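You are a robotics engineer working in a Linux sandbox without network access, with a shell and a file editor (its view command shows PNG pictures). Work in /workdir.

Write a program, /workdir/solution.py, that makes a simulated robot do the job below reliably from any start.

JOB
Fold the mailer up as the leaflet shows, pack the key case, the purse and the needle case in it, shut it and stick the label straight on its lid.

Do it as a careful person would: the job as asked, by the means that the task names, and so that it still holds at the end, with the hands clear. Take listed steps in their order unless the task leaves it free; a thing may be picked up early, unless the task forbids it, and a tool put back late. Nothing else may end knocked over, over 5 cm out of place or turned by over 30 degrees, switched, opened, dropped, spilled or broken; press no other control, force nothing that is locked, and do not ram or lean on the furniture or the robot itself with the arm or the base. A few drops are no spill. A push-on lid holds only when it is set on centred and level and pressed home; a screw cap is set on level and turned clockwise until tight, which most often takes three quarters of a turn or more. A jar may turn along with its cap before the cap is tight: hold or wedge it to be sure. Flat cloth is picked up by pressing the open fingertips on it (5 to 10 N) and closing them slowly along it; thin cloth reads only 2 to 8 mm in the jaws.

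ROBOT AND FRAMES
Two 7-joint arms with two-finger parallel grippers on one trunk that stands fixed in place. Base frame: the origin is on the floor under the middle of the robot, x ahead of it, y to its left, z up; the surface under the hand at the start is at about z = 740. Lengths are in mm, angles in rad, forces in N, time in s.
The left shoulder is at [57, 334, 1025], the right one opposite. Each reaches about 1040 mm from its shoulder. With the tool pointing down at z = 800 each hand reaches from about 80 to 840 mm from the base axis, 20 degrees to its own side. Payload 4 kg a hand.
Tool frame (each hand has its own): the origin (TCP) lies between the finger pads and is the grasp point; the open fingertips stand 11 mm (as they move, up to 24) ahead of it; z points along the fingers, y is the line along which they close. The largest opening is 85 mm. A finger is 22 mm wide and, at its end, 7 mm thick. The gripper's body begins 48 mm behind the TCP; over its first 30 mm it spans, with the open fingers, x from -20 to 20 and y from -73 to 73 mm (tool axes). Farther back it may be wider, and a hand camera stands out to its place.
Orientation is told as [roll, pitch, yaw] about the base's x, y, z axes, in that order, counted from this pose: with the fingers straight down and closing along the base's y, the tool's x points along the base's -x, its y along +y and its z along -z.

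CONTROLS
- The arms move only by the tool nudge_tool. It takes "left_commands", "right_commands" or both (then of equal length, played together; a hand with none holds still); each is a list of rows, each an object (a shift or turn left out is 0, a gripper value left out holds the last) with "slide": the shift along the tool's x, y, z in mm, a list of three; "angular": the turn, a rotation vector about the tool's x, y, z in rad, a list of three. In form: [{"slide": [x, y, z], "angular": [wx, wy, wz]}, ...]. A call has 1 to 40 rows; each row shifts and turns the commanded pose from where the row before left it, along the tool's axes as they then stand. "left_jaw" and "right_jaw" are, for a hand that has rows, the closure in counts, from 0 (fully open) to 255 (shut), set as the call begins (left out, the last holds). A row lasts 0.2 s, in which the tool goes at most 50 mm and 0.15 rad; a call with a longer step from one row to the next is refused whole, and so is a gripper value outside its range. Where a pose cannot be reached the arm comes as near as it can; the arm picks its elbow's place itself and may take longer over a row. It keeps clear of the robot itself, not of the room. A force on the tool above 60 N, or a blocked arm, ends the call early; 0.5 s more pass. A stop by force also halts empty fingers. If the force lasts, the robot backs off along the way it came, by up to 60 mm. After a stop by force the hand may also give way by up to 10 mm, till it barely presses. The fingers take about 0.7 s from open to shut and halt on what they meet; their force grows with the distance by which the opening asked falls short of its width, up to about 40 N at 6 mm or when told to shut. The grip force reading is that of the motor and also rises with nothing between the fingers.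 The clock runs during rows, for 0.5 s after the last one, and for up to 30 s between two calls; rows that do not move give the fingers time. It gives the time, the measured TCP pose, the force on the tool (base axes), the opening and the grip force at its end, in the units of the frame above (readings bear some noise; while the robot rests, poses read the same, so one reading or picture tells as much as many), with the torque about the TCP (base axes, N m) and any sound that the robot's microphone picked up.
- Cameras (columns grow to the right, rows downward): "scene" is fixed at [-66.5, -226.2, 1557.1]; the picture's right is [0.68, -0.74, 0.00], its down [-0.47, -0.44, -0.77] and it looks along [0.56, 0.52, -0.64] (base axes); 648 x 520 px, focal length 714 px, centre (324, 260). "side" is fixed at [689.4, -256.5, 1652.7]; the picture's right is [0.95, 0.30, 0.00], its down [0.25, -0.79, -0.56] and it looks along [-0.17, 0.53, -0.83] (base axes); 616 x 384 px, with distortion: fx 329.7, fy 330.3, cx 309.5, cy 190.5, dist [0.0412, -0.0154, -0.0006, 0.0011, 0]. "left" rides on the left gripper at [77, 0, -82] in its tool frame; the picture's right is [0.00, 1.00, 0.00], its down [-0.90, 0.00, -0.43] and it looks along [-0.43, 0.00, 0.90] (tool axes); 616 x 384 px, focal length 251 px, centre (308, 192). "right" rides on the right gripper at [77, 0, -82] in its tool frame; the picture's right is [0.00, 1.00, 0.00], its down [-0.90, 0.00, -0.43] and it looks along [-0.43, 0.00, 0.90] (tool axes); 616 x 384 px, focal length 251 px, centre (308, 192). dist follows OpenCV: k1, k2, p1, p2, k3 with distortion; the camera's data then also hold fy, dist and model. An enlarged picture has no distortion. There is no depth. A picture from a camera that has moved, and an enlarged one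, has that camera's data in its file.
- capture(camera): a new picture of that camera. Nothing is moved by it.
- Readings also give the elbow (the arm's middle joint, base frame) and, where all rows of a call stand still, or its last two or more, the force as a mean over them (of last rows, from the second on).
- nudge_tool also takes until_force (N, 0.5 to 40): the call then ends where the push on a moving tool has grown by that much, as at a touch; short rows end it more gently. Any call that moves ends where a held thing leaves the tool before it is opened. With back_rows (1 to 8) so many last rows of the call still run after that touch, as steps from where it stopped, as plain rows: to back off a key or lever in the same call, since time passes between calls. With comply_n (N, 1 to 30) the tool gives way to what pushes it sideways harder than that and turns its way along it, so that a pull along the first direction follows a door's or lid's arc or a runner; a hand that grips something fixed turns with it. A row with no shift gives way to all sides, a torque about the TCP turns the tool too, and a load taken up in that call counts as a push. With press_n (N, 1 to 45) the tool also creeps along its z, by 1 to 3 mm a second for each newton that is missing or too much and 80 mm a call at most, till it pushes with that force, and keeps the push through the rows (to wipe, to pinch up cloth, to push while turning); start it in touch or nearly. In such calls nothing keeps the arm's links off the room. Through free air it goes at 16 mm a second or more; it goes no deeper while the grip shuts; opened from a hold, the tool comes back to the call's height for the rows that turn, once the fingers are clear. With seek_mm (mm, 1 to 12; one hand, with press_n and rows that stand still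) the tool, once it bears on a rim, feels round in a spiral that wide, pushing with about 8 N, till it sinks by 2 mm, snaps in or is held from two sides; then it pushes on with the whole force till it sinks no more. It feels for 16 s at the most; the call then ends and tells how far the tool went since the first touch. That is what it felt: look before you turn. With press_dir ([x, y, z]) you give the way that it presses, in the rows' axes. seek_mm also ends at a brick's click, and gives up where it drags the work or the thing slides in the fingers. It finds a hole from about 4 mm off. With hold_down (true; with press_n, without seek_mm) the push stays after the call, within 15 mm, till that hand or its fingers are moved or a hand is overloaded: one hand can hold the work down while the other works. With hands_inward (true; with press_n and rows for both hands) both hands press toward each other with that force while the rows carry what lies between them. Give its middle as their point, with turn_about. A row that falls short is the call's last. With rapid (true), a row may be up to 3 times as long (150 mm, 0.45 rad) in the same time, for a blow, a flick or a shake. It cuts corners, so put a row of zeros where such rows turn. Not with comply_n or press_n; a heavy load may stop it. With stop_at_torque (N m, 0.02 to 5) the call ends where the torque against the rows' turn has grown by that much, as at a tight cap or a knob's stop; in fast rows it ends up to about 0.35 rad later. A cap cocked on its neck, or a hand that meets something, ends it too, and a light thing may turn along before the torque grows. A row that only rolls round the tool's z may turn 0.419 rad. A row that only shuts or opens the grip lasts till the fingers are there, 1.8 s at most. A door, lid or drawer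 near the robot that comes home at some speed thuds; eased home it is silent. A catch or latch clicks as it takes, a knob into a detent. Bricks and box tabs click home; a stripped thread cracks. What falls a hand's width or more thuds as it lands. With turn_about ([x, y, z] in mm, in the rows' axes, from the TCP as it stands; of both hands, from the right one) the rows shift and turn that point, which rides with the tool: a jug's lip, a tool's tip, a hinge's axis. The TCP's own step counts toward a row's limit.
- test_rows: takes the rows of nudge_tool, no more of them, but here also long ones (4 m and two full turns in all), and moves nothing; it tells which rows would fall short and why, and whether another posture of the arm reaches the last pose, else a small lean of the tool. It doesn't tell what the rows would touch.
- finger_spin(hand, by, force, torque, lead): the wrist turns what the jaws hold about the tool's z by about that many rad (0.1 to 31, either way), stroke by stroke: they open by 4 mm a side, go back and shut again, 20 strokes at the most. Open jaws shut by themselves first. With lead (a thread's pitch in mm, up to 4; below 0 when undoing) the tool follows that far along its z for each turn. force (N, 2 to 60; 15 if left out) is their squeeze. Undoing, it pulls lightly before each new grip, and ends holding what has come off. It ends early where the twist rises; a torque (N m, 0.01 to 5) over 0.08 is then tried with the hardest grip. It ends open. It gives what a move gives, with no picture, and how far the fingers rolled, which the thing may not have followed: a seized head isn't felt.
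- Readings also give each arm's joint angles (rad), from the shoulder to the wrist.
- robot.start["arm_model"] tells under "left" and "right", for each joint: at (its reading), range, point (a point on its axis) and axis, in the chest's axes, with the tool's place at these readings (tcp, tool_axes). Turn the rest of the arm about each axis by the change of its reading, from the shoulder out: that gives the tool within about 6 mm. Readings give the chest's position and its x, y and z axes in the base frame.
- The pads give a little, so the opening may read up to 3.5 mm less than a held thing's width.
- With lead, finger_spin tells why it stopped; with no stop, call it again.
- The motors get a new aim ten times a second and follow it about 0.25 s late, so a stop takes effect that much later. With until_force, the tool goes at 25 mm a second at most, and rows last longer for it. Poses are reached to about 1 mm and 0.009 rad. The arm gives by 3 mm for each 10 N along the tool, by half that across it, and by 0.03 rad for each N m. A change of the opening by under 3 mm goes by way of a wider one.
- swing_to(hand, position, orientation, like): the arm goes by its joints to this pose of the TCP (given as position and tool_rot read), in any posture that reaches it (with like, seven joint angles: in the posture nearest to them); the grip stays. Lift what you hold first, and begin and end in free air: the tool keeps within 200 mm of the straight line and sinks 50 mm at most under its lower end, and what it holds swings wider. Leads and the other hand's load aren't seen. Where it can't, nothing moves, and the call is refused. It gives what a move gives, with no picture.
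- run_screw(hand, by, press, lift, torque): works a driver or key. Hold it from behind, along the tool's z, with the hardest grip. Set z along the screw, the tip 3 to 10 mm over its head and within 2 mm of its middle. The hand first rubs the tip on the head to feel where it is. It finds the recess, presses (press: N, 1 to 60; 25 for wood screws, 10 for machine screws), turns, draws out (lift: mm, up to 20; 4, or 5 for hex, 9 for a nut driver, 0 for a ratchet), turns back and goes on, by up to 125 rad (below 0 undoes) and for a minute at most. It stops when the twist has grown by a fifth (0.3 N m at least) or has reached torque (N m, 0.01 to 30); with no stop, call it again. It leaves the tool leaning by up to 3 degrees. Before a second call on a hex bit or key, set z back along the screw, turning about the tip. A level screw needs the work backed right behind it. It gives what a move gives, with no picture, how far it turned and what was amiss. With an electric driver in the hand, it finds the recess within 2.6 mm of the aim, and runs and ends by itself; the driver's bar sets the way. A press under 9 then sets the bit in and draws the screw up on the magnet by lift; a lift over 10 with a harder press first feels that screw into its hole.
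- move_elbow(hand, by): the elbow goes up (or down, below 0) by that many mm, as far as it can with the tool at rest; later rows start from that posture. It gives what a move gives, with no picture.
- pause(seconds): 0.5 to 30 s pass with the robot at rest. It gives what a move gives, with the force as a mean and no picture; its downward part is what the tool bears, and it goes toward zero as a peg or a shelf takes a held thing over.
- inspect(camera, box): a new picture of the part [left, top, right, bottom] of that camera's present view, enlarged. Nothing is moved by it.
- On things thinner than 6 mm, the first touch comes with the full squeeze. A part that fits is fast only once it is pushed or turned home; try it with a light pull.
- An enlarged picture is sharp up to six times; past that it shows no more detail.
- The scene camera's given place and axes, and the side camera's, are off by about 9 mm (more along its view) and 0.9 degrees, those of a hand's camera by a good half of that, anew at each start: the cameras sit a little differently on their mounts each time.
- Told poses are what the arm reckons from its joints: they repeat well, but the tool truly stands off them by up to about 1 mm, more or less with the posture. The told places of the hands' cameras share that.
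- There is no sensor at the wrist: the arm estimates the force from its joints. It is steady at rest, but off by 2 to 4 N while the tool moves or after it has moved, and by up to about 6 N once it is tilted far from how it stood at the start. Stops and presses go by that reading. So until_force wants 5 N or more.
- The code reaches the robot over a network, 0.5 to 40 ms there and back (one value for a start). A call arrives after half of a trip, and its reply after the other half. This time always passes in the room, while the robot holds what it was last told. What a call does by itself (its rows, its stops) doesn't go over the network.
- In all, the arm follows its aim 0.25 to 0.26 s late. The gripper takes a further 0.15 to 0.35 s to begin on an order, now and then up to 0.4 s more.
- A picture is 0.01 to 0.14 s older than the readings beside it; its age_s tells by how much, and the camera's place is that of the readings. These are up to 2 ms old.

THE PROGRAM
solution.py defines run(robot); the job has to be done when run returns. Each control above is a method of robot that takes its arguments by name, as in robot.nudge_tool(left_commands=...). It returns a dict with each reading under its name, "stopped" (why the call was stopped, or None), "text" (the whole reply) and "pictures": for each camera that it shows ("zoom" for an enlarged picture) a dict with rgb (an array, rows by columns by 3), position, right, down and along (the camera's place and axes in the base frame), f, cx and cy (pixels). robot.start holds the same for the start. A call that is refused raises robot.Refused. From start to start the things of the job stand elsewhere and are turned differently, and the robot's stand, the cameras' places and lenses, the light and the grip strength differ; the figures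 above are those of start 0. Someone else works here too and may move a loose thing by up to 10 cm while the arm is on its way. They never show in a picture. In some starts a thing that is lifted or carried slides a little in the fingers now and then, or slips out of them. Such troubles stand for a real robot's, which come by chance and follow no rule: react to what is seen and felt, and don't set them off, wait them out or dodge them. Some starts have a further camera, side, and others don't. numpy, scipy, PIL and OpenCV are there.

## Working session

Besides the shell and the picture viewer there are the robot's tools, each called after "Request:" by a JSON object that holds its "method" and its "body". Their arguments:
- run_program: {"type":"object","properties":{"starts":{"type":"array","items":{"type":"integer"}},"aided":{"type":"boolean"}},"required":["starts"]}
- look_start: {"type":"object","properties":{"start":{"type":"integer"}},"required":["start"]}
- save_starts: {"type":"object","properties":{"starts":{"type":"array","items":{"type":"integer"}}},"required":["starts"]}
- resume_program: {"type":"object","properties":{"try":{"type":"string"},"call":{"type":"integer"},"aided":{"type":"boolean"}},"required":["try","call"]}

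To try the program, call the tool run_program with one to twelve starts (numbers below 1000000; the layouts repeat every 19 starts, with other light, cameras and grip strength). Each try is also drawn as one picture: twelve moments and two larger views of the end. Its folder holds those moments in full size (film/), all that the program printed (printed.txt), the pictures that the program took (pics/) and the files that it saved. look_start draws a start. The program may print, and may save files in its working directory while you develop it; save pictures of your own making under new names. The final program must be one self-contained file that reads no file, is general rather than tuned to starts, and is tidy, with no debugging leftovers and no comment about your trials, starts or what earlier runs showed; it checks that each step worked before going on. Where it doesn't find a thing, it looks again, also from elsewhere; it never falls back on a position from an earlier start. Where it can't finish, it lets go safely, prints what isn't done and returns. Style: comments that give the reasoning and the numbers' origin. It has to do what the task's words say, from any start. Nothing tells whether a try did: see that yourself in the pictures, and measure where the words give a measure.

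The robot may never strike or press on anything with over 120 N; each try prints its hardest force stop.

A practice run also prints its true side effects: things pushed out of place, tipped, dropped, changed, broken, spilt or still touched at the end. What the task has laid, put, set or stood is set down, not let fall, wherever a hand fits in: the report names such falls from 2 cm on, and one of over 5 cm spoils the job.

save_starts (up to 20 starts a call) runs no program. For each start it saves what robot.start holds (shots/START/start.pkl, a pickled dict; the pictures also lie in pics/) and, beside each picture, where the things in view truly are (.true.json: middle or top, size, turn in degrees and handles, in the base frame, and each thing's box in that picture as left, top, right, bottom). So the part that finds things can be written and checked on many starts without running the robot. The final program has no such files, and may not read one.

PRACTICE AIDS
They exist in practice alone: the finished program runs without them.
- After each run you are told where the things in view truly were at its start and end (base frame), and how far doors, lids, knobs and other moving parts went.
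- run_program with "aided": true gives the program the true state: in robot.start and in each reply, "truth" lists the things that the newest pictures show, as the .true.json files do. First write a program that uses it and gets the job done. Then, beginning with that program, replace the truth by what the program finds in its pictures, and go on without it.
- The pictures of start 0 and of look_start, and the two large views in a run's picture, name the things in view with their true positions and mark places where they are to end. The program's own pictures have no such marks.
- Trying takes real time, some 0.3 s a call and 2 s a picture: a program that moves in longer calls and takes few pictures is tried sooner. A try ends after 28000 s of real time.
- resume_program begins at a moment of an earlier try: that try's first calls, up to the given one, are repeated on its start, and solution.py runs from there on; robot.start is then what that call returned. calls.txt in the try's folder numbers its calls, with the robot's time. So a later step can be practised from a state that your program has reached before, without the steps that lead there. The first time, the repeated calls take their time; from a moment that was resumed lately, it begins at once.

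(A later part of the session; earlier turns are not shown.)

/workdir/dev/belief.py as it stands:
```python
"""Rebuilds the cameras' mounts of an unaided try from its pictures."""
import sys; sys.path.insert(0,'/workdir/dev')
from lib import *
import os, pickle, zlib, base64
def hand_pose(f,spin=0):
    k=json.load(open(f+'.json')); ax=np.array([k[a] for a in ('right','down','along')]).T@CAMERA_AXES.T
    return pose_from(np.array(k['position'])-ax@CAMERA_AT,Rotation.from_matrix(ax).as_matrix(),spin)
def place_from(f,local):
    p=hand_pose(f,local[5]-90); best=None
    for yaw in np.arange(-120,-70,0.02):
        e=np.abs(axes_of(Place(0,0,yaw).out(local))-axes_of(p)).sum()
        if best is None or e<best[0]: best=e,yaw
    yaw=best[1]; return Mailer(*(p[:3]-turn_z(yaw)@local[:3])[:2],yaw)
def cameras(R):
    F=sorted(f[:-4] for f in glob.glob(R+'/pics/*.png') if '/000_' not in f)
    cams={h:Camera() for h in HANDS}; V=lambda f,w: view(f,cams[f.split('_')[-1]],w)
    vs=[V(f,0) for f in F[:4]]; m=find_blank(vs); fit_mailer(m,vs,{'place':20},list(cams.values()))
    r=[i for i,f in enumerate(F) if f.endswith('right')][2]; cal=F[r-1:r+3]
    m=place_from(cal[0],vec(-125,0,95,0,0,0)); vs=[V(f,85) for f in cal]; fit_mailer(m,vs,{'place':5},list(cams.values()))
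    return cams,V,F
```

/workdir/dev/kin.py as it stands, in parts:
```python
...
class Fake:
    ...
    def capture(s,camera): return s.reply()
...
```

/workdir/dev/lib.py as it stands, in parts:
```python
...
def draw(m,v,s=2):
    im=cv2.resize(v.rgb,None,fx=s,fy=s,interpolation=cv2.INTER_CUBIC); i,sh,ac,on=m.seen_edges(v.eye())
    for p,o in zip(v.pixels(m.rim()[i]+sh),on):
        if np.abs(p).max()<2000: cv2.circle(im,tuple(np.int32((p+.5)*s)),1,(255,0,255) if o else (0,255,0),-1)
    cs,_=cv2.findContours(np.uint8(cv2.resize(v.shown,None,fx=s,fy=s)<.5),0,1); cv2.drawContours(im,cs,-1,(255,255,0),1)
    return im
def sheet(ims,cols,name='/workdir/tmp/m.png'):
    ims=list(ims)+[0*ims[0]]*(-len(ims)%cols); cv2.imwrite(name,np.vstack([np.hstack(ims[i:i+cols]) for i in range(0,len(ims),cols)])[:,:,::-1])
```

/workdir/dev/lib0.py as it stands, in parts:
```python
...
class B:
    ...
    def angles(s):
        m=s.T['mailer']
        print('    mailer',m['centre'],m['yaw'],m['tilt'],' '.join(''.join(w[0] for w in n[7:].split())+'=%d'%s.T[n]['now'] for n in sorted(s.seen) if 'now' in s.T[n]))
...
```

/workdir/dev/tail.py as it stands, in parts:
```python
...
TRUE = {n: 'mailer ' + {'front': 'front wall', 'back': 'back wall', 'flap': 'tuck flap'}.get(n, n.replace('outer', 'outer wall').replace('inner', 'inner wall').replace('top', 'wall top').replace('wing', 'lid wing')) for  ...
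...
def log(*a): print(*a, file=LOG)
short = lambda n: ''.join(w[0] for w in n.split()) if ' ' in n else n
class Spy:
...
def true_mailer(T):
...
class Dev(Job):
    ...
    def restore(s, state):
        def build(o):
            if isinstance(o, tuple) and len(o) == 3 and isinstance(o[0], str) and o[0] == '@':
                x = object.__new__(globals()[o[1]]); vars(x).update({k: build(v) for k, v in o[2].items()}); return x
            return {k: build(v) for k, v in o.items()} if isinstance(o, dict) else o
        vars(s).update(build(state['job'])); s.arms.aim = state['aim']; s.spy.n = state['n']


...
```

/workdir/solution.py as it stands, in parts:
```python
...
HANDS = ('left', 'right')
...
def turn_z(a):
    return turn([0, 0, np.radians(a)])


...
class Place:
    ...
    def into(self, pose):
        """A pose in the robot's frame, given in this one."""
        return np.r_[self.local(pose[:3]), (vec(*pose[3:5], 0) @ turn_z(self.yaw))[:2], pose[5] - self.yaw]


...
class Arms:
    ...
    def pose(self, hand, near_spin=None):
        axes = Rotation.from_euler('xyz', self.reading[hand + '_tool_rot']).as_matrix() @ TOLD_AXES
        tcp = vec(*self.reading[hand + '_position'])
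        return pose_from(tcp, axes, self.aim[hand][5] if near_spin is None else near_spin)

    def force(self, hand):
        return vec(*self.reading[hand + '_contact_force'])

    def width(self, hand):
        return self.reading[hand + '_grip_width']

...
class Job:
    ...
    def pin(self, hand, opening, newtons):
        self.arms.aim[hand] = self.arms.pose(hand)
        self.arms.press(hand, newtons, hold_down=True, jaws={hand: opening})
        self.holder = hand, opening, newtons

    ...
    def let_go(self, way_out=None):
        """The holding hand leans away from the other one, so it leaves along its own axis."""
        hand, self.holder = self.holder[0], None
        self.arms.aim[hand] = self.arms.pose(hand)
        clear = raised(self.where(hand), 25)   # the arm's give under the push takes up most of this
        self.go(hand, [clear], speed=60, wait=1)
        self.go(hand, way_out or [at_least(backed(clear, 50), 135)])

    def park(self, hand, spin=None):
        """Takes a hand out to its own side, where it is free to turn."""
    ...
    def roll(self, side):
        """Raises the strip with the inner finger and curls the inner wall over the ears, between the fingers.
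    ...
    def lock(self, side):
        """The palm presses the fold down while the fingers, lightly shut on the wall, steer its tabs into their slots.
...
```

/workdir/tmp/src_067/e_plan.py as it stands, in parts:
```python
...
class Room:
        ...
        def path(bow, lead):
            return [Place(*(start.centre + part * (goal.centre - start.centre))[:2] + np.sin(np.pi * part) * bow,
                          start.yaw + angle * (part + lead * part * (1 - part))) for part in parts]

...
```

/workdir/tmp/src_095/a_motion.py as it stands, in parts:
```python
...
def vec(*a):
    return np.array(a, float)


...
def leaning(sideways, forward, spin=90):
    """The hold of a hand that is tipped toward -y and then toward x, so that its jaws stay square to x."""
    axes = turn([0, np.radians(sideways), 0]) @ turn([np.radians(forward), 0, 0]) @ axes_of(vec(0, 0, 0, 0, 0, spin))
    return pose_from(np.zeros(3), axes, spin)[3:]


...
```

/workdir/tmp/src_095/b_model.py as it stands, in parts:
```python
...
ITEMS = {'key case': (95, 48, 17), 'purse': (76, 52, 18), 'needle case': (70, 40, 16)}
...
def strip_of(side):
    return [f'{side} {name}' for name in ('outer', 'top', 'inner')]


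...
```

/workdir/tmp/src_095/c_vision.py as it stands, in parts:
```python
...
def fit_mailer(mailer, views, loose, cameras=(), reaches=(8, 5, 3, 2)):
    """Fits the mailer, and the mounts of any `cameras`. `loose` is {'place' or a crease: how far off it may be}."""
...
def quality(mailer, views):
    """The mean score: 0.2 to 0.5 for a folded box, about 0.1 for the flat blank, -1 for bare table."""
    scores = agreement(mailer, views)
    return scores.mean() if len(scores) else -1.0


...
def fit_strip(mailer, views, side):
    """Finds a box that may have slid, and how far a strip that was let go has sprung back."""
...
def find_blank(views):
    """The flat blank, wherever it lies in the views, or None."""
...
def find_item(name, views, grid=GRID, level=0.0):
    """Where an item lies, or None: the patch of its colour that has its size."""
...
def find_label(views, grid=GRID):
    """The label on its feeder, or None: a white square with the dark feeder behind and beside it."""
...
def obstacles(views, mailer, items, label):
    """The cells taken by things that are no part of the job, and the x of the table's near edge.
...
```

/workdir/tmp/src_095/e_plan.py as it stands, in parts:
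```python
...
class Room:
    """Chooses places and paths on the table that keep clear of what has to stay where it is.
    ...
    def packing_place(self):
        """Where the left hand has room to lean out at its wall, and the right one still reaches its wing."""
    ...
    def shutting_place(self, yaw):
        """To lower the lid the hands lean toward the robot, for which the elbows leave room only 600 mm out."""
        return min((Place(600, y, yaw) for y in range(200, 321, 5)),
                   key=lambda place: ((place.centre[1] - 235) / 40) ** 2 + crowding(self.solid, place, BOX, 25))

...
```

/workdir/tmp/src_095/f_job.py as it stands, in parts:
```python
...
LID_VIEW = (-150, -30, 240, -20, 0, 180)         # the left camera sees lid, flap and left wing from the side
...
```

View /workdir/tmp/m133b.png

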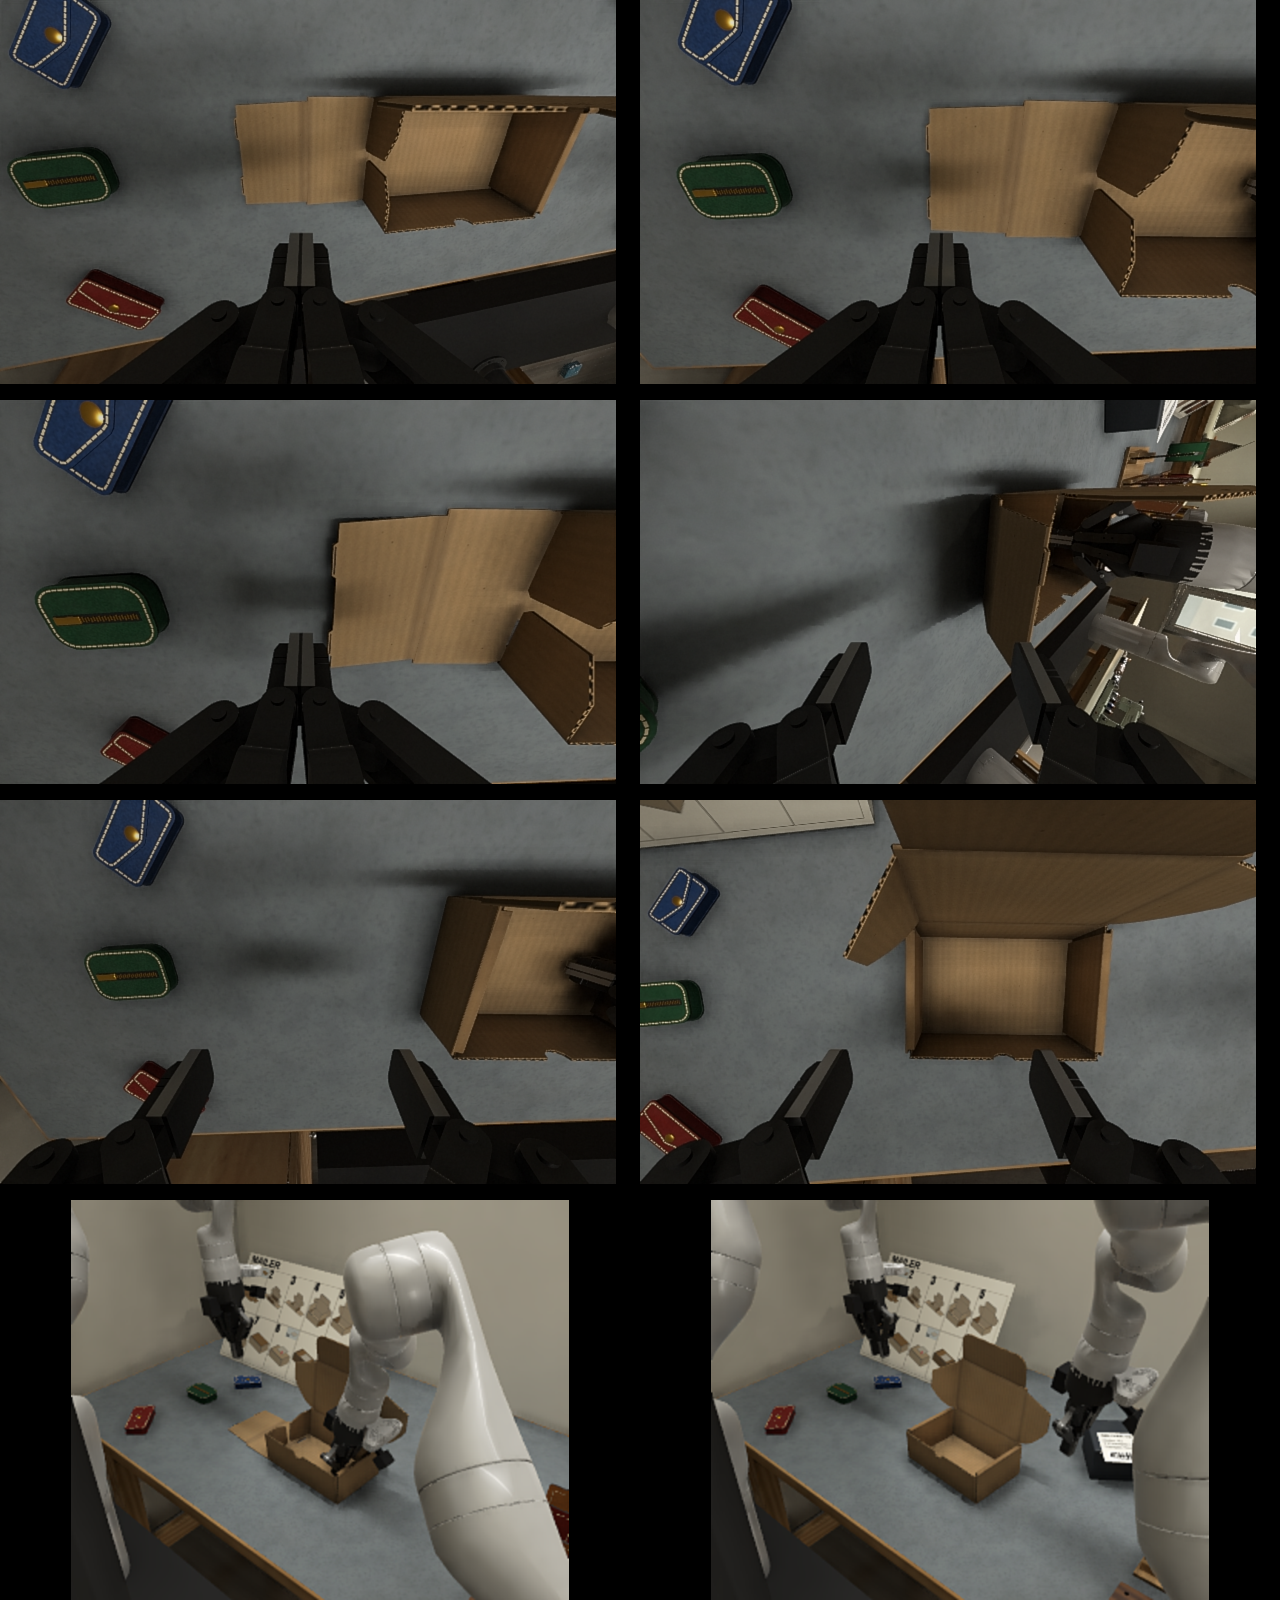

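```bash
cd /workdir; cat dev/lib.py | head -60; cat > tmp/an133.py <<'E'
import sys; sys.path.insert(0,'/workdir/dev')
from belief import *
np.set_printoptions(precision=1, suppress=True, linewidth=200)
R='runs/095_start133'; cams,V,F=cameras(R); P=R+'/pics/'
pickle.dump({h:(c.mount,c.table) for h,c in cams.items()},open('tmp/cams133.pkl','wb'))
for n,loc in (('335_left',(-200,0,170,-10,0,90)),('343_left',(-230,0,100,0,0,90)),('392_left',(-230,0,140,0,0,90)),('422_left',(-60,-20,190,*leaning(0,20))),('435_left',(0,-6,120,*leaning(0,25))),('443_left',(0,-10,130,*leaning(0,25))),('490_left',(0,-10,130,*leaning(0,25))),('520_left',LID_VIEW),('543_left',LID_VIEW),('567_left',LID_VIEW)):
    m=place_from(P+n,vec(*loc)); print(n,m.centre,round(m.yaw,1))
E
python tmp/an133.py
```

```text
import json,glob,numpy as np,cv2,sys,time
exec(''.join(open(f).read() for f in sorted(glob.glob('/workdir/src/[a-e]_*.py'))))
np.set_printoptions(precision=1,suppress=True,linewidth=200)
def pic(f):
    c=json.load(open(f+'.json')); c['rgb']=np.ascontiguousarray(cv2.imread(f+'.png')[:,:,::-1]); return c
def view(f,cam,w=None):
    c=pic(f); v=View(c,cam,c.get('w',0) if w is None else w); v.rgb=c['rgb']; v.meta=c; return v
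def true_pose(T):
    "blank pose from the hinges' pivots"
    t=T['mailer']; yaw=t['yaw']; P=[];Q=[]
    for n,(par,pt,way,_) in PANELS.items():
        k='mailer '+{'front':'front wall','back':'back wall','flap':'tuck flap'}.get(n,n.replace('outer','outer wall').replace('inner','inner wall').replace('top','wall top').replace('wing','lid wing'))
        if k in T and 'ear' not in n and 'wing' not in n and pt: P.append(pt);Q.append(T[k]['pivot'][:2])
    P=np.array(P+[(0,0)],float);Q=np.array(Q+[t['centre'][:2]]); p=P-P.mean(0);q=Q-Q.mean(0)
    a=np.degrees(np.arctan2((p[:,0]*q[:,1]-p[:,1]*q[:,0]).sum(),(p*q).sum())); return np.r_[Q.mean(0)-turn_z(a)[:2,:2]@P.mean(0),a]
def draw(m,v,s=2):
    im=cv2.resize(v.rgb,None,fx=s,fy=s,interpolation=cv2.INTER_CUBIC); i,sh,ac,on=m.seen_edges(v.eye())
    for p,o in zip(v.pixels(m.rim()[i]+sh),on):
        if np.abs(p).max()<2000: cv2.circle(im,tuple(np.int32((p+.5)*s)),1,(255,0,255) if o else (0,255,0),-1)
    cs,_=cv2.findContours(np.uint8(cv2.resize(v.shown,None,fx=s,fy=s)<.5),0,1); cv2.drawContours(im,cs,-1,(255,255,0),1)
    return im
def sheet(ims,cols,name='/workdir/tmp/m.png'):
    ims=list(ims)+[0*ims[0]]*(-len(ims)%cols); cv2.imwrite(name,np.vstack([np.hstack(ims[i:i+cols]) for i in range(0,len(ims),cols)])[:,:,::-1])Traceback (most recent call last):
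  File "/workdir/tmp/an133.py", line 6, in <module>
    for n,loc in (('335_left',(-200,0,170,-10,0,90)),('343_left',(-230,0,100,0,0,90)),('392_left',(-230,0,140,0,0,90)),('422_left',(-60,-20,190,*leaning(0,20))),('435_left',(0,-6,120,*leaning(0,25))),('443_left',(0,-10,130,*leaning(0,25))),('490_left',(0,-10,130,*leaning(0,25))),('520_left',LID_VIEW),('543_left',LID_VIEW),('567_left',LID_VIEW)):
                                                                                                                                                                                                                                                                                                    ^^^^^^^^
NameError: name 'LID_VIEW' is not defined
```

```bash
cd /workdir; sed -i "2a LID_VIEW=(-150,-30,240,-20,0,180)" tmp/an133.py; python tmp/an133.py
```

```text
335_left [501.8 230.7 740. ] -93.6
343_left [500.9 231.7 740. ] -93.0
392_left [502.1 234.7 740. ] -93.2
422_left [505.3 234.1 740. ] -94.6
435_left [501.9 231.3 740. ] -94.7
443_left [506. 160. 740.] -100.7
490_left [505.6 160.1 740. ] -100.5
520_left [505.3 159.9 740. ] -101.0
543_left [505.5 160.5 740. ] -102.8
567_left [503.7 146.5 740. ] -104.3
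```

```bash
cd /workdir; grep -n "flat = lambda" dev/tail.py; cat dev/build.sh; sed -n '/^class Arms/,$p' src/a_motion.py; grep -n "def leaning" -A8 src/a_motion.py;  grep -n "def finger_at" -A10 src/a_motion.py; grep -n "def touching" -A12 src/a_motion.py; grep -n "def packing_place" -A30 src/e_plan.py
```

```text
160:        flat = lambda o: ('@', type(o).__name__, {k: flat(v) for k, v in vars(o).items()}) if type(o).__name__ in ('Camera', 'Mailer', 'Place', 'Room') else {k: flat(v) for k, v in o.items()} if isinstance(o, dict) else o
#!/bin/bash
# build.sh final | build.sh 'dev_run arguments' [state file]   (extra code on tmp/extra.py if EXTRA=1)
cd /workdir
if [ "$1" = final ]; then cat src/*.py > solution.py; else
cat src/*.py dev/tail.py > solution.py
[ -n "$EXTRA" ] && cat tmp/extra.py >> solution.py
if [ -n "$2" ]; then echo "STATE='$(cat $2)'" >> solution.py; else echo "STATE=None" >> solution.py; fi
printf "\ndef run(robot):\n    dev_run(robot, state=STATE, $1)\n" >> solution.py; fi
python -m py_compile solution.py && wc -l solution.py
class Arms:
    """Both arms: turns lists of poses in the robot's frame into the rows of nudge_tool."""

    def __init__(self, robot):
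        self.robot = robot
        self.reading = robot.start
        self.aim = {hand: self.pose(hand, 90.0) for hand in HANDS}   # the commanded poses
        self.ahead = {}                                              # what is left of the last move
        self.elbow_out = dict.fromkeys(HANDS, 0)                     # degrees from upright, where that is wanted
        self.clicks = 0

    def note(self, reply):
        if 'left_position' in reply:
            self.reading = reply
        self.clicks += reply.get('heard', '').count('click')
        return reply

    def pose(self, hand, near_spin=None):
        axes = Rotation.from_euler('xyz', self.reading[hand + '_tool_rot']).as_matrix() @ TOLD_AXES
        tcp = vec(*self.reading[hand + '_position'])
        return pose_from(tcp, axes, self.aim[hand][5] if near_spin is None else near_spin)

    def force(self, hand):
        return vec(*self.reading[hand + '_contact_force'])

    def width(self, hand):
        return self.reading[hand + '_grip_width']

    def rows(self, paths, speed, spin_rate):
        """Rows for hands that pass their n-th poses together, and the number of the pose that each row heads for."""
        at = {hand: self.aim[hand] for hand in paths}
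        rows, legs = {hand: [] for hand in paths}, []
        for leg in range(max(map(len, paths.values()))):
            goal = {hand: path[min(leg, len(path) - 1)] for hand, path in paths.items()}
            seconds = 0.0
            for hand in paths:
                change = np.abs(goal[hand] - at[hand])
                rate = spin_rate or (ROLL_RATE if change[:5].max() < 1e-6 else TURN_RATE)
                seconds = max(seconds, np.linalg.norm(tcp_of(goal[hand]) - tcp_of(at[hand])) / speed,
                              (np.hypot(*change[3:5]) + change[5]) / rate)
            count = max(1, int(np.ceil(seconds / ROW_SECONDS - 1e-6)))
            for hand in paths:
                steps = np.linspace(at[hand], goal[hand], count + 1)
                for a, b in zip(steps, steps[1:]):
                    to_tool = axes_of(a).T
                    rows[hand].append({'slide': (to_tool @ (tcp_of(b) - tcp_of(a))).tolist(),
                                       'angular': Rotation.from_matrix(to_tool @ axes_of(b)).as_rotvec().tolist()})
            at, legs = goal, legs + [leg] * count
        return rows, legs

    def reaches(self, hand, path):
        """Whether the arm would get to the end of the path."""
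        rows = self.rows({hand: path}, speed=400, spin_rate=100)[0][hand]
        short = re.search(r'fall short: ([^(]*)', self.robot.test_rows(**{hand + '_commands': rows})['text'])
        return not short or str(len(rows)) not in re.findall(r'\d+', short[1])

    def play(self, paths, speed, spin_rate, wait, free, options):
        """Sends the rows of a move. Gives why they were stopped, or None, and the poses not yet passed.

        The elbow drifts by nearly half of what the hand turns, and furniture may stand beside it,
        so a move through free air is cut after each 50 degrees to set the elbow right.
        """
        rows, legs = self.rows(paths, speed, spin_rate)
        turned = np.cumsum([max(np.linalg.norm(row['angular']) for row in pair) for pair in zip(*rows.values())])
        pieces = int(np.degrees(turned[-1]) / 50) + 1 if free else 1
        cuts = sorted({*range(0, len(legs) + wait, CALL_ROWS), len(legs) + wait,
                       *np.searchsorted(turned, turned[-1] * np.arange(1, pieces) / pieces).tolist()})
        for first, last in zip(cuts, cuts[1:]):
            if free and first:
                for hand in paths:
                    self.set_elbow(hand, inward=200)
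            commands = {hand + '_commands': (rows[hand] + [{'slide': [0, 0, 0]}] * wait)[first:last] for hand in paths}
            reply = self.note(self.robot.nudge_tool(**commands, **options))
            short = re.search(r'.*short by.*', reply['text'])
            stopped = reply['stopped'] or (short and short[0])
            if stopped:
                row = re.search(r'row (\d+)', stopped)
                leg = legs[min(first + int(row[1]), len(legs)) - 1] if row else legs[-1]
                return stopped, {hand: path[min(leg, len(path) - 1):] for hand, path in paths.items()}
        return None, {hand: path[-1:] for hand, path in paths.items()}

    def move(self, paths, speed=200.0, spin_rate=None, jaws=None, wait=0, loaded=False, **options):
        """Moves hands along {hand: [poses]}. Gives why the move was stopped, or None.

        `jaws` is {hand: opening}; `wait` adds rows that stand still. The arm is soft, so a hand that bears
        on something (`loaded`) lags behind its aim, and the next move has to go on from the aim.
        """
        options.update({hand + '_jaw': jaw_counts(opening) for hand, opening in (jaws or {}).items()})
        self.ahead = {hand: [np.asarray(pose, float) for pose in path] for hand, path in paths.items()}
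        nearest = np.inf
        for _ in range(40):
            count = max(map(len, self.ahead.values()))
            stopped, self.ahead = self.play(self.ahead, speed, spin_rate, wait, not loaded, options)
            miss = 0.0
            for hand, path in self.ahead.items():
                now = self.pose(hand, path[0][5])
                off = np.linalg.norm((now - path[0]) * (1, 1, 1, 2, 2, 2))   # a degree counts as 2 mm
                self.aim[hand] = now if stopped or 'press_n' in options or (off > 2 and not loaded) else path[0]
                miss = max(miss, off)
            if stopped and 'short by' in stopped:
                # At the edge of its reach the arm keeps heading for a pose while it still gets nearer to it.
                # Poses out there lie in free air, where coming within 25 mm will do.
                if miss < nearest - 3 or max(map(len, self.ahead.values())) < count:
                    nearest = miss
                elif miss > 25:
                    return stopped
                elif count == 1:
                    return None
                else:
                    self.ahead, nearest = {hand: path[1:] or path for hand, path in self.ahead.items()}, np.inf
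            elif stopped and 'left the tool' in stopped:
                # Card that merely lay against both fingers counts as held. Real loads are checked by the callers.
                wait //= 2
            else:
                break
        return stopped

    def go(self, paths, **options):
        """A move that has to get through."""
        stopped = self.move(paths, **options)
        if stopped:
            raise Failed(f'a move was stopped ({stopped})')

    def press(self, hand, newtons, path=None, wait=3, **options):
        """Pushes straight down, where the hand is or along a path."""
        down = axes_of(self.aim[hand]).T @ vec(0, 0, -1)
        self.move({hand: path or [self.aim[hand]]}, wait=wait, press_n=newtons, press_dir=down.tolist(), **options)

    def wait(self, seconds):
        self.note(self.robot.pause(seconds=seconds))

    def set_elbow(self, hand, inward=70):
        """The elbow drifts sideways as the wrist turns and stays there, where it may bar the other arm.

        This takes it back up, or, if `elbow_out` is set and it has drifted outward, down to that angle.
        """
        line = unit(wrist_of(self.pose(hand)) - SHOULDER[hand])
        outward = SIDE[hand] * unit(np.cross(line, [0, 0, 1]))
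        upward = SIDE[hand] * np.cross(outward, line)
        out, up = np.array([outward, upward]) @ (self.reading[hand + '_elbow'] - SHOULDER[hand])
        if self.elbow_out[hand] and out > 30:
            by = (np.hypot(out, up) * cosd(self.elbow_out[hand]) - up) * upward[2]
        else:
            by = 0 if -inward < out < 70 else 300   # 300 is more than it can rise
        if abs(by) > 25:
            self.note(self.robot.move_elbow(hand=hand, by=float(by)))

    def unflip(self, hand):
        """A wrist that has gone through its straight position soon meets a joint's limit; this turns it back.

        It is done high up and with the hand nearly along the forearm, where the swing hardly moves the fingers.
        """
        joints, here = self.reading[hand + '_joint angles'], self.aim[hand]
        if joints[5] > 0 and abs(joints[4]) < 1.5:
            return
        bearing = {'left': 20, 'right': 35}[hand]
        ahead = vec(cosd(bearing), sind(bearing))
        high, over = np.r_[SHOULDER[hand][:2] + 630 * ahead, TABLE + 445, -55 * ahead], at_least(here, TABLE + 300)
        posture = [SIDE[hand] * float(np.radians(bearing)), 0.2, 0, 1.6, 0, 0.4, 0]   # elbow up, wrist bent down
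        self.move({hand: [over, np.r_[high, here[5]]]}, speed=240)
        for attempt in attempts(f'the {hand} wrist could not be turned back', 6):
            # swing_to may find no way to one pose and yet find one to its neighbour.
            goal = raised(np.r_[high, bearing + (0, 30, -30)[attempt % 3]], 15 * attempt)
            angles = Rotation.from_matrix(axes_of(goal) @ TOLD_AXES).as_euler('xyz')
            with contextlib.suppress(self.robot.Refused):
                self.note(self.robot.swing_to(hand=hand, position=tcp_of(goal).tolist(),
                                              orientation=angles.tolist(), like=posture))
                break
        self.aim[hand] = self.pose(hand, goal[5])
        self.go({hand: [np.r_[over[:5], goal[5]]]}, speed=240)
114:def leaning(sideways, forward, spin=90):
115-    """The hold of a hand that is tipped toward -y and then toward x, so that its jaws stay square to x."""
116-    axes = turn([0, np.radians(sideways), 0]) @ turn([np.radians(forward), 0, 0]) @ axes_of(vec(0, 0, 0, 0, 0, spin))
117-    return pose_from(np.zeros(3), axes, spin)[3:]
118-
119-
120-def shifted(pose, x, y, z):
121-    return pose + vec(x, y, z, 0, 0, 0)
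122-
189:def finger_at(point, opening, hold, toward):
190-    """The pose that has one open finger's tip at `point`: the one on the side `toward`."""
191-    axes = axes_of(np.r_[0, 0, 0, hold])
192-    side = np.sign(axes[:, 1] @ toward)
193-    return np.r_[point - axes @ vec(0, side * opening / 2, -shortening(opening)), hold]
194-
195-
196-def tips_above(pose, z):
197-    """The pose, raised if need be so that no corner of the shut fingertips is below z."""
198-    return at_least(pose, z - (TIP_CORNERS @ axes_of(pose).T)[:, 2].min())
199-
169:def touching(point, normal, hold, pads_only=False):
170-    """The pose in which the shut fingers' foremost corner along `normal` lies at `point`.
171-
172-    Corners that are within half a mm of the foremost share the contact, so the pose doesn't jump as a panel
173-    turns past a face of the fingers. Level across the normal, the fingers stay centred on the point.
174-    """
175-    normal = unit(normal)
176-    corners = (TIP_CORNERS[:4] if pads_only else TIP_CORNERS) @ axes_of(np.r_[0, 0, 0, hold]).T
177-    depth = corners @ normal
178-    weight = np.exp((depth - depth.max()) / 0.5)
179-    offset = weight @ corners / weight.sum()
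180-    offset += normal * (depth.max() - offset @ normal)
181-    across = np.cross(normal, [0, 0, 1])
89:    def packing_place(self):
90-        """Where the left hand has room to lean out at its wall, and the right one still reaches its wing."""
91-        wing, left_side = wing_pose('right', 84, -6, 96), HIGH[HIGH[:, 0] < 0]
92-
93-        def cost(place):
94-            return (np.sum((place.centre[:2] - (510, 235)) ** 2) / 30 ** 2 + ((place.yaw + 93) / 8) ** 2
95-                    + strain('right', place.out(wing)) + crowding(self.solid, place, LEFT_WALL)
96-                    + crowding(self.others, place, left_side))
97-        return min((Place(x, y, yaw) for x in range(480, 521, 5) for y in range(200, 291, 5)
98-                    for yaw in range(-102, -89, 4)), key=cost)
99-
100-    def shutting_place(self, yaw):
101-        """To lower the lid the hands lean toward the robot, for which the elbows leave room only 600 mm out."""
102-        return min((Place(600, y, yaw) for y in range(200, 321, 5)),
103-                   key=lambda place: ((place.centre[1] - 235) / 40) ** 2 + crowding(self.solid, place, BOX, 25))
104-
105-    def cage_costs(self, place):
106-        """For each cage, how badly it suits there.
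107-
108-        The fingers have to be on the table and within reach, and the hands more beside than behind each other,
109-        or the arms would meet.
110-        """
111-        tips = place.point(CAGE_TIPS)
112-        between = tips[:, 0] - tips[:, 1]
113-        stretches = np.linalg.norm(tips + vec(0, 0, WRIST + 50) - [SHOULDER[hand] for hand in HANDS], axis=-1)
114-        return ((stretch_cost(stretches) + excess(self.edge + 15, tips[..., 0], 8)).sum(1)
115-                + excess(0.6, between[:, 1] / np.linalg.norm(between, axis=1), 0.05))
116-
117-    def drag_path(self, here, goal, items):
118-        """Places for the blank, 20 mm or 5 degrees apart: the cheapest chain within 96 mm of the straight way."""
119-        fields, body = item_fields(items).values(), FLAT[::3]
```

```bash
cd /workdir; cat > tmp/mk133.py <<'E'
import sys; sys.path.insert(0,'/workdir/dev')
from belief import *
R='runs/095_start133'; cams,V,F=cameras(R); P=R+'/pics/'
vs=[V(f,0) for f in F[:4]]; m0=find_blank(vs); fit_mailer(m0,vs,{'place':20})
items={n:find_item(n,vs) for n in ITEMS}; label=find_label(vs)
room=Room(*obstacles(vs,m0,items,label),label); packing=room.packing_place(); shutting=room.shutting_place(packing.yaw)
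print(packing.centre,packing.yaw,shutting.centre,{n:i.centre for n,i in items.items()})
m=place_from(P+'392_left',vec(-230,0,140,0,0,90))
m.angles.update({'front':87,'back':87,'lid':1,'flap':10,'left front ear':87,'left back ear':87,'right front ear':90,'right back ear':90,'right outer':90,'right top':93,'right inner':87})
t=time.time(); vv=[V(P+'392_left',85),V(P+'394_right',0)]; fit_strip(m,vv,'left'); print(time.time()-t,m.centre,m.yaw,[m.angles[n] for n in strip_of('left')],quality(m,vv))
sheet([draw(m,v,1) for v in vv],2)
flat = lambda o: ('@', type(o).__name__, {k: flat(v) for k, v in vars(o).items()}) if type(o).__name__ in ('Camera', 'Mailer', 'Place', 'Room') else {k: flat(v) for k, v in o.items()} if isinstance(o, dict) else o
st=dict(job=flat(dict(cameras=cams,mailer=m,label=label,room=room,packing=packing,shutting=shutting,items=items,holder=('right',0,32),carried=None)),aim=None,n=346)
open('tmp/S133.txt','wb').write(base64.b64encode(zlib.compress(pickle.dumps(st))))
E
python tmp/mk133.py; ls -la tmp/S133.txt
```

```text
[500. 230. 740.] -94.0 [600. 235. 740.] {'key case': array([344., 648., 740.]), 'purse': array([624., 476., 740.]), 'needle case': array([628., 592., 740.])}
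6.918341636657715 [503.7 234.5 740. ] -94.58988265550411 [np.float64(90.02556011137479), np.float64(47.62351286622413), np.float64(94.31962547908049)] 0.3307810505769549
-rw-r--r-- 1 agent agent 416424 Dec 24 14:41 tmp/S133.txt
```

View /workdir/tmp/m.png

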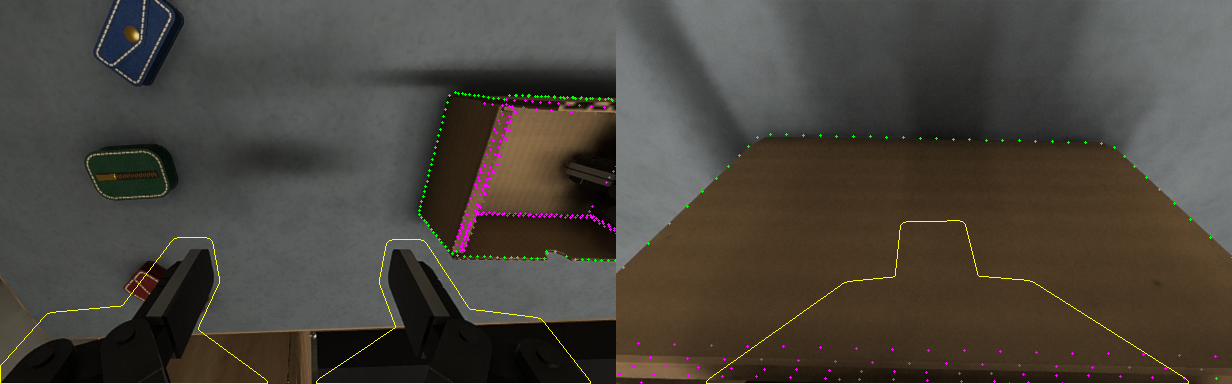

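```bash
cd /workdir; cat > tmp/extra133.py <<'E'

def watch(job, what=''):
    spy = job.spy; T = {}
    for c in ('scene',):
        spy.capture(camera=c); T.update(spy.new)
    t = true_mailer(T); a = job.arms; m = job.mailer
    log(what, '#%d t%.1f' % (spy.n, spy.t), t and (t.centre[:2], '%.1f' % t.yaw), {short(n): round(T[k]['now']) for n, k in TRUE.items() if k in T and (n.startswith('left') or n in ('back', 'lid', 'front', 'right wing'))}, 'clicks', a.clicks,
        'L', m.into(a.pose('left')), 'F', a.force('left') @ turn_z(m.yaw), 'w', a.width('left'))
    return T
def watched(job):
    a = job.arms; real = a.move
    def move(paths, **o):
        r = real(paths, **o); watch(job, '  '); return r
    a.move = move
    return lambda: setattr(a, 'move', real)
def restore133(robot):
    import zlib
    spy = Spy(robot); job = Dev(spy); st = pickle.loads(zlib.decompress(base64.b64decode(S133)))
    st['aim'] = {'left': job.arms.pose('left', 90), 'right': job.arms.pose('right', 0)}
    job.restore(st); return job
def finish_wall(job):
    m = job.mailer; side = 'left'; outer, top, inner = strip_of(side)
    m.angles.update({outer: 90.0, top: 93.0, inner: 87.0, f'{side} front ear': 90.0, f'{side} back ear': 90.0})
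    job.let_go(); job.park('right')
def run(robot):
    job = restore133(robot); spy = job.spy
    try: body(job)
    except Exception: log(traceback.format_exc())
    finally: pickle.dump(job.records, open('records.pkl', 'wb')); pickle.dump(spy.trace, open('trace.pkl', 'wb'))
E
cat > tmp/body.py <<'E'
def body(job):
    a = job.arms; m = job.mailer
    T = watch(job, 'start')
    for c in HANDS: job.spy.capture(camera=c); T.update(job.spy.new)
    for k, v in T.items():
        if 'left' in k or k == 'mailer': log(k, v)
    job.pin(*job.holder); a.clicks = 1
    undo = watched(job)
    real = job.go
    def go(hand, path, opening=None, **o):
        for p in path: real(hand, [p], opening, **o)
    job.go = go
    log('roll', job.roll('left')); log('lock', job.lock('left'))
    undo()
E
cat > dev/b133.sh <<'E'
cd /workdir; cat src/*.py dev/tail.py tmp/extra133.py tmp/body.py > solution.py; echo "S133='$(cat tmp/S133.txt)'" >> solution.py; python -m py_compile solution.py && wc -l solution.py
E
bash dev/b133.sh; ls runs/095_start133
```

```text
2515 solution.py
calls.txt
film
film.png
pics
printed.txt
solution.py
```

Request:
{"method": "resume_program", "body": {"try": "095_start133", "call": 346, "aided": true}}

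```text
start 133: the program ran to its end; ended at 684 s after 45 calls; force stops 1, the hardest at 60 N; side effects: or box is still touched; picture: runs/096_start133/film.png
truly, at the start (base frame, mm): mailer middle [414.0, 255.0, 741.0], turned -94.0 degrees; key case middle [347.0, 651.0, 748.0], turned -139.0 degrees; mailer inside top [418.0, 254.0, 743.0], turned -94.0 degrees; purse middle [629.0, 473.0, 749.0], turned 101.0 degrees; needle case middle [630.0, 591.0, 748.0], turned -43.0 degrees; label middle [679.0, -31.0, 815.0], turned -53.0 degrees; mailer right wall top middle [403.0, 84.0, 741.0], turned to 0.0 degrees (shut 90.0, open 0.0); mailer right inner wall middle [401.0, 47.0, 741.0], turned to 0.0 degrees (shut 90.0, open 0.0); mailer right outer wall middle [405.0, 122.0, 741.0], turned to 0.0 degrees (shut 90.0, open 0.0); mailer right front ear middle [312.0, 138.0, 741.0], turned to -0.0 degrees (shut 90.0, open 0.0); mailer left inner wall middle [427.0, 462.0, 741.0], turned to 0.0 degrees (shut 90.0, open 0.0); mailer right back ear middle [501.0, 126.0, 741.0], turned to 0.0 degrees (shut 90.0, open 0.0); mailer left wall top middle [424.0, 425.0, 741.0], turned to 0.0 degrees (shut 90.0, open 0.0); mailer front wall middle [318.0, 261.0, 741.0], turned to 0.0 degrees (shut 90.0, open 0.0); mailer left outer wall middle [422.0, 387.0, 741.0], turned to 0.0 degrees (shut 90.0, open 0.0); mailer back wall middle [510.0, 249.0, 741.0], turned to -0.0 degrees (shut 90.0, open 0.0)
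truly, at the end (base frame, mm): mailer middle [505.0, 234.0, 741.0], turned -95.0 degrees; key case middle [347.0, 651.0, 748.0], turned -139.0 degrees; mailer inside top [509.0, 233.0, 743.0], turned -95.0 degrees; purse middle [515.0, 636.0, 749.0], turned 90.0 degrees; needle case middle [630.0, 591.0, 748.0], turned -43.0 degrees; label middle [679.0, -31.0, 815.0], turned -53.0 degrees; mailer right inner wall middle [497.0, 143.0, 777.0], turned to 89.9 degrees (shut 90.0, open 0.0); mailer right outer wall middle [496.0, 135.0, 776.0], turned to 89.6 degrees (shut 90.0, open 0.0); mailer right front ear middle [459.0, 142.0, 777.0], turned to 89.5 degrees (shut 90.0, open 0.0); mailer right back ear middle [533.0, 135.0, 777.0], turned to 89.5 degrees (shut 90.0, open 0.0); mailer left lid wing middle [568.0, 330.0, 873.0], turned to 55.5 degrees (shut 90.0, open 0.0); mailer right wall top middle [496.0, 139.0, 811.0], turned to 89.5 degrees (shut 90.0, open 0.0); mailer left wall top middle [514.0, 328.0, 810.0], turned to 90.6 degrees (shut 90.0, open 0.0); mailer front wall middle [441.0, 240.0, 776.0], turned to 84.7 degrees (shut 90.0, open 0.0); mailer back wall middle [570.0, 227.0, 776.0], turned to 84.7 degrees (shut 90.0, open 0.0); mailer left inner wall middle [514.0, 325.0, 776.0], turned to 88.9 degrees (shut 90.0, open 0.0)
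truly, parts that move: mailer right wall top turns from 90 (shut) to 0 (open) degrees: 0 at the start, -0.6 to 91.4 on the way, 89.5 at the end; mailer right inner wall turns from 90 (shut) to 0 (open) degrees: 0 at the start, -0.1 to 138.8 on the way, 89.9 at the end; mailer right outer wall turns from 90 (shut) to 0 (open) degrees: 0 at the start, -0.1 to 90.5 on the way, 89.6 at the end; mailer right front ear turns from 90 (shut) to 0 (open) degrees: -0 at the start, -14.7 to 148.3 on the way, 89.5 at the end; mailer left inner wall turns from 90 (shut) to 0 (open) degrees: 0 at the start, 0 to 109.8 on the way, 88.9 at the end; mailer right back ear turns from 90 (shut) to 0 (open) degrees: 0 at the start, -25.5 to 151.9 on the way, 89.5 at the end; mailer left wall top turns from 90 (shut) to 0 (open) degrees: 0 at the start, -0.6 to 92.7 on the way, 90.6 at the end; mailer front wall turns from 90 (shut) to 0 (open) degrees: 0 at the start, 0 to 142.1 on the way, 84.7 at the end
```

```bash
cd /workdir; cut -c1-420 runs/096_start133/log.txt
```

```text
start #347 t0.0 (array([501.9, 234. ]), '-93.9') {'front': 85, 'back': 86, 'lid': 0, 'li': 110, 'rw': 0} clicks 0 L [-229.1   -6.6  140.6    0.1    0.1   91.3] F [ 0.2 -1.7  0. ] w 84.7
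mailer {'name': 'mailer', 'centre': [502.0, 234.0, 741.0], 'size': [196.0, 123.0, 3.0], 'yaw': -94.0, 'tilt': 0, 'foot_top_z': [740.0, 743.0]}
mailer left inner wall {'name': 'mailer left inner wall', 'centre': [508.0, 325.0, 779.0], 'handles': [[508.0, 325.0, 753.0]], 'moves': 'turns', 'axis': [1.0, -0.07, 0.0], 'pivot': [508.0, 326.0, 813.0], 'now': 109.7, 'shut_open': [90.0, 0.0]}
   #352 t655.3 (array([501.9, 234. ]), '-93.9') {'front': 85, 'back': 86, 'lid': 0, 'li': 110, 'rw': 0} clicks 1 L [-251.8   -0.3   49.5  -45.2    0.    90. ] F [ 0.9 -0.9 -3. ] w 55.7
   #354 t656.2 (array([502., 234.]), '-94.0') {'front': 85, 'back': 86, 'lo': 90, 'lt': 69, 'li': 110} clicks 1 L [-203.7    0.5   37.   -50.1    0.1   90. ] F [ 1.1 -0.8 -3.2] w 55.7
   #356 t657.1 (array([502., 234.]), '-94.0') {'front': 85, 'back': 86, 'lo': 90, 'lt': 69, 'li': 110} clicks 1 L [-185.1   -0.2   51.   -50.1   -0.1   90.1] F [ 0.5 -0.9 -3.7] w 55.7
   #358 t658.3 (array([502.2, 234. ]), '-93.8') {'front': 85, 'back': 86, 'lo': 90, 'lt': 69, 'li': 110} clicks 1 L [-150.     0.1   63.4  -50.2   -0.1   90.1] F [-0.4 -0.7 -2.5] w 55.7
   #360 t659.4 (array([502.3, 234. ]), '-94.0') {'lo': 90, 'lt': 69, 'li': 110, 'lfe': 90, 'lbe': 90} clicks 1 L [-115.9   -0.    62.1  -50.2    0.    90. ] F [ 0.8 -1.2 -2.4] w 55.7
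   #362 t660.5 (array([502.3, 234. ]), '-94.0') {'lo': 90, 'lt': 69, 'li': 110, 'lfe': 90, 'lbe': 90} clicks 1 L [-88.6  -0.6  48.3 -50.2   0.   90. ] F [ 0.3 -1.9 -3.7] w 55.7
   #364 t663.8 (array([505., 233.]), '-95.0') {'lo': 84, 'lt': 51, 'li': 70, 'lfe': 89, 'lbe': 89} clicks 1 L [-74.2   0.7  42.6 -16.7 -20.6  93.5] F [-2.7 -1.6 -2.9] w 55.1
   #366 t664.5 (array([505., 233.]), '-95.0') {'lo': 84, 'lt': 53, 'li': 75, 'lfe': 89, 'lbe': 89} clicks 1 L [-74.6   1.7  36.1 -13.  -20.6  92.9] F [-2.9 -0.6  0.2] w 55.7
   #368 t665.2 (array([505., 233.]), '-95.0') {'lo': 85, 'lt': 55, 'li': 78, 'lfe': 89, 'lbe': 89} clicks 1 L [-73.3   1.5  28.5 -10.7 -20.1  92. ] F [-3.2 -0.4  0.4] w 55.1
   #370 t666.5 (array([505., 233.]), '-95.0') {'lo': 87, 'lt': 63, 'li': 81, 'lfe': 89, 'lbe': 89} clicks 1 L [-78.9   0.4  28.2  -6.1 -20.   91.4] F [-2.9 -0.2 -2.9] w 42.3
   #372 t667.9 (array([505., 233.]), '-95.0') {'lo': 88, 'lt': 65, 'li': 88, 'lfe': 89, 'lbe': 89} clicks 1 L [-85.   -0.   32.1  -1.2 -19.9  90.4] F [-1.1 -1.1 -1.8] w 30.4
   #374 t669.2 (array([505., 233.]), '-95.0') {'lo': 89, 'lt': 71, 'li': 96, 'lfe': 89, 'lbe': 89} clicks 1 L [-90.2   0.2  32.8  -0.4 -20.   90. ] F [-0.9 -0.6 -0.9] w 18.3
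   #376 t670.4 (array([505., 233.]), '-95.0') {'lo': 90, 'lt': 72, 'li': 101, 'lfe': 90, 'lbe': 90} clicks 1 L [-92.3  -0.   33.   -0.4 -20.   90.2] F [ 1.2 -1.9 -1. ] w 13.9
roll True
  #377 STOP stopped in row 4 (left hand): the held thing left the tool; the commanded pose is now the measured one
   #379 t673.0 (array([505. , 233.3]), '-95.0') {'lo': 90, 'lt': 70, 'li': 106, 'lfe': 90, 'lbe': 90} clicks 1 L [-92.8   4.1  21.3  -0.  -30.1  90. ] F [ 0.3 -2.7  1.5] w 13.3
   #381 t674.3 (array([505. , 233.3]), '-95.0') {'lo': 90, 'lt': 70, 'li': 106, 'lfe': 90, 'lbe': 90} clicks 1 L [-92.3   4.7  19.1   0.  -30.2  89.9] F [-0.  -1.9  3.4] w 13.3
   #383 t676.2 (array([505. , 233.3]), '-95.0') {'lo': 90, 'lt': 71, 'li': 109, 'lfe': 90, 'lbe': 90} clicks 1 L [-94.4   4.6  18.3   0.2 -30.2  89.9] F [-1.8 -1.4  2.4] w 9.6
  #384 heard: click, click
   #385 t678.5 (array([505. , 233.3]), '-95.0') {'lo': 90, 'lt': 91, 'li': 90, 'lfe': 90, 'lbe': 90} clicks 3 L [-94.1   4.8  14.4   0.5 -30.2  89.8] F [-2.4 -8.1 45.4] w 9.6
   #387 t680.5 (array([505. , 233.3]), '-95.0') {'lo': 90, 'lt': 91, 'li': 89, 'lfe': 90, 'lbe': 91} clicks 3 L [-93.2   4.1  13.6   0.3 -29.3  89.8] F [-1.7 -8.7 44.6] w 19.1
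   #389 t681.9 (array([505. , 233.7]), '-95.0') {'lo': 90, 'lt': 92, 'li': 89, 'lfe': 90, 'lbe': 90} clicks 3 L [-94.3   4.8  14.    0.5 -29.6  89.9] F [-1.5 -1.4 18.4] w 24.1
   #391 t683.6 (array([505. , 233.7]), '-95.2') {'front': 85, 'back': 85, 'lt': 91, 'li': 89, 'lw': 56} clicks 3 L [-94.    3.6 113.    0.  -30.4  90.1] F [-2.  -1.  -1.1] w 24.1
lock True
```

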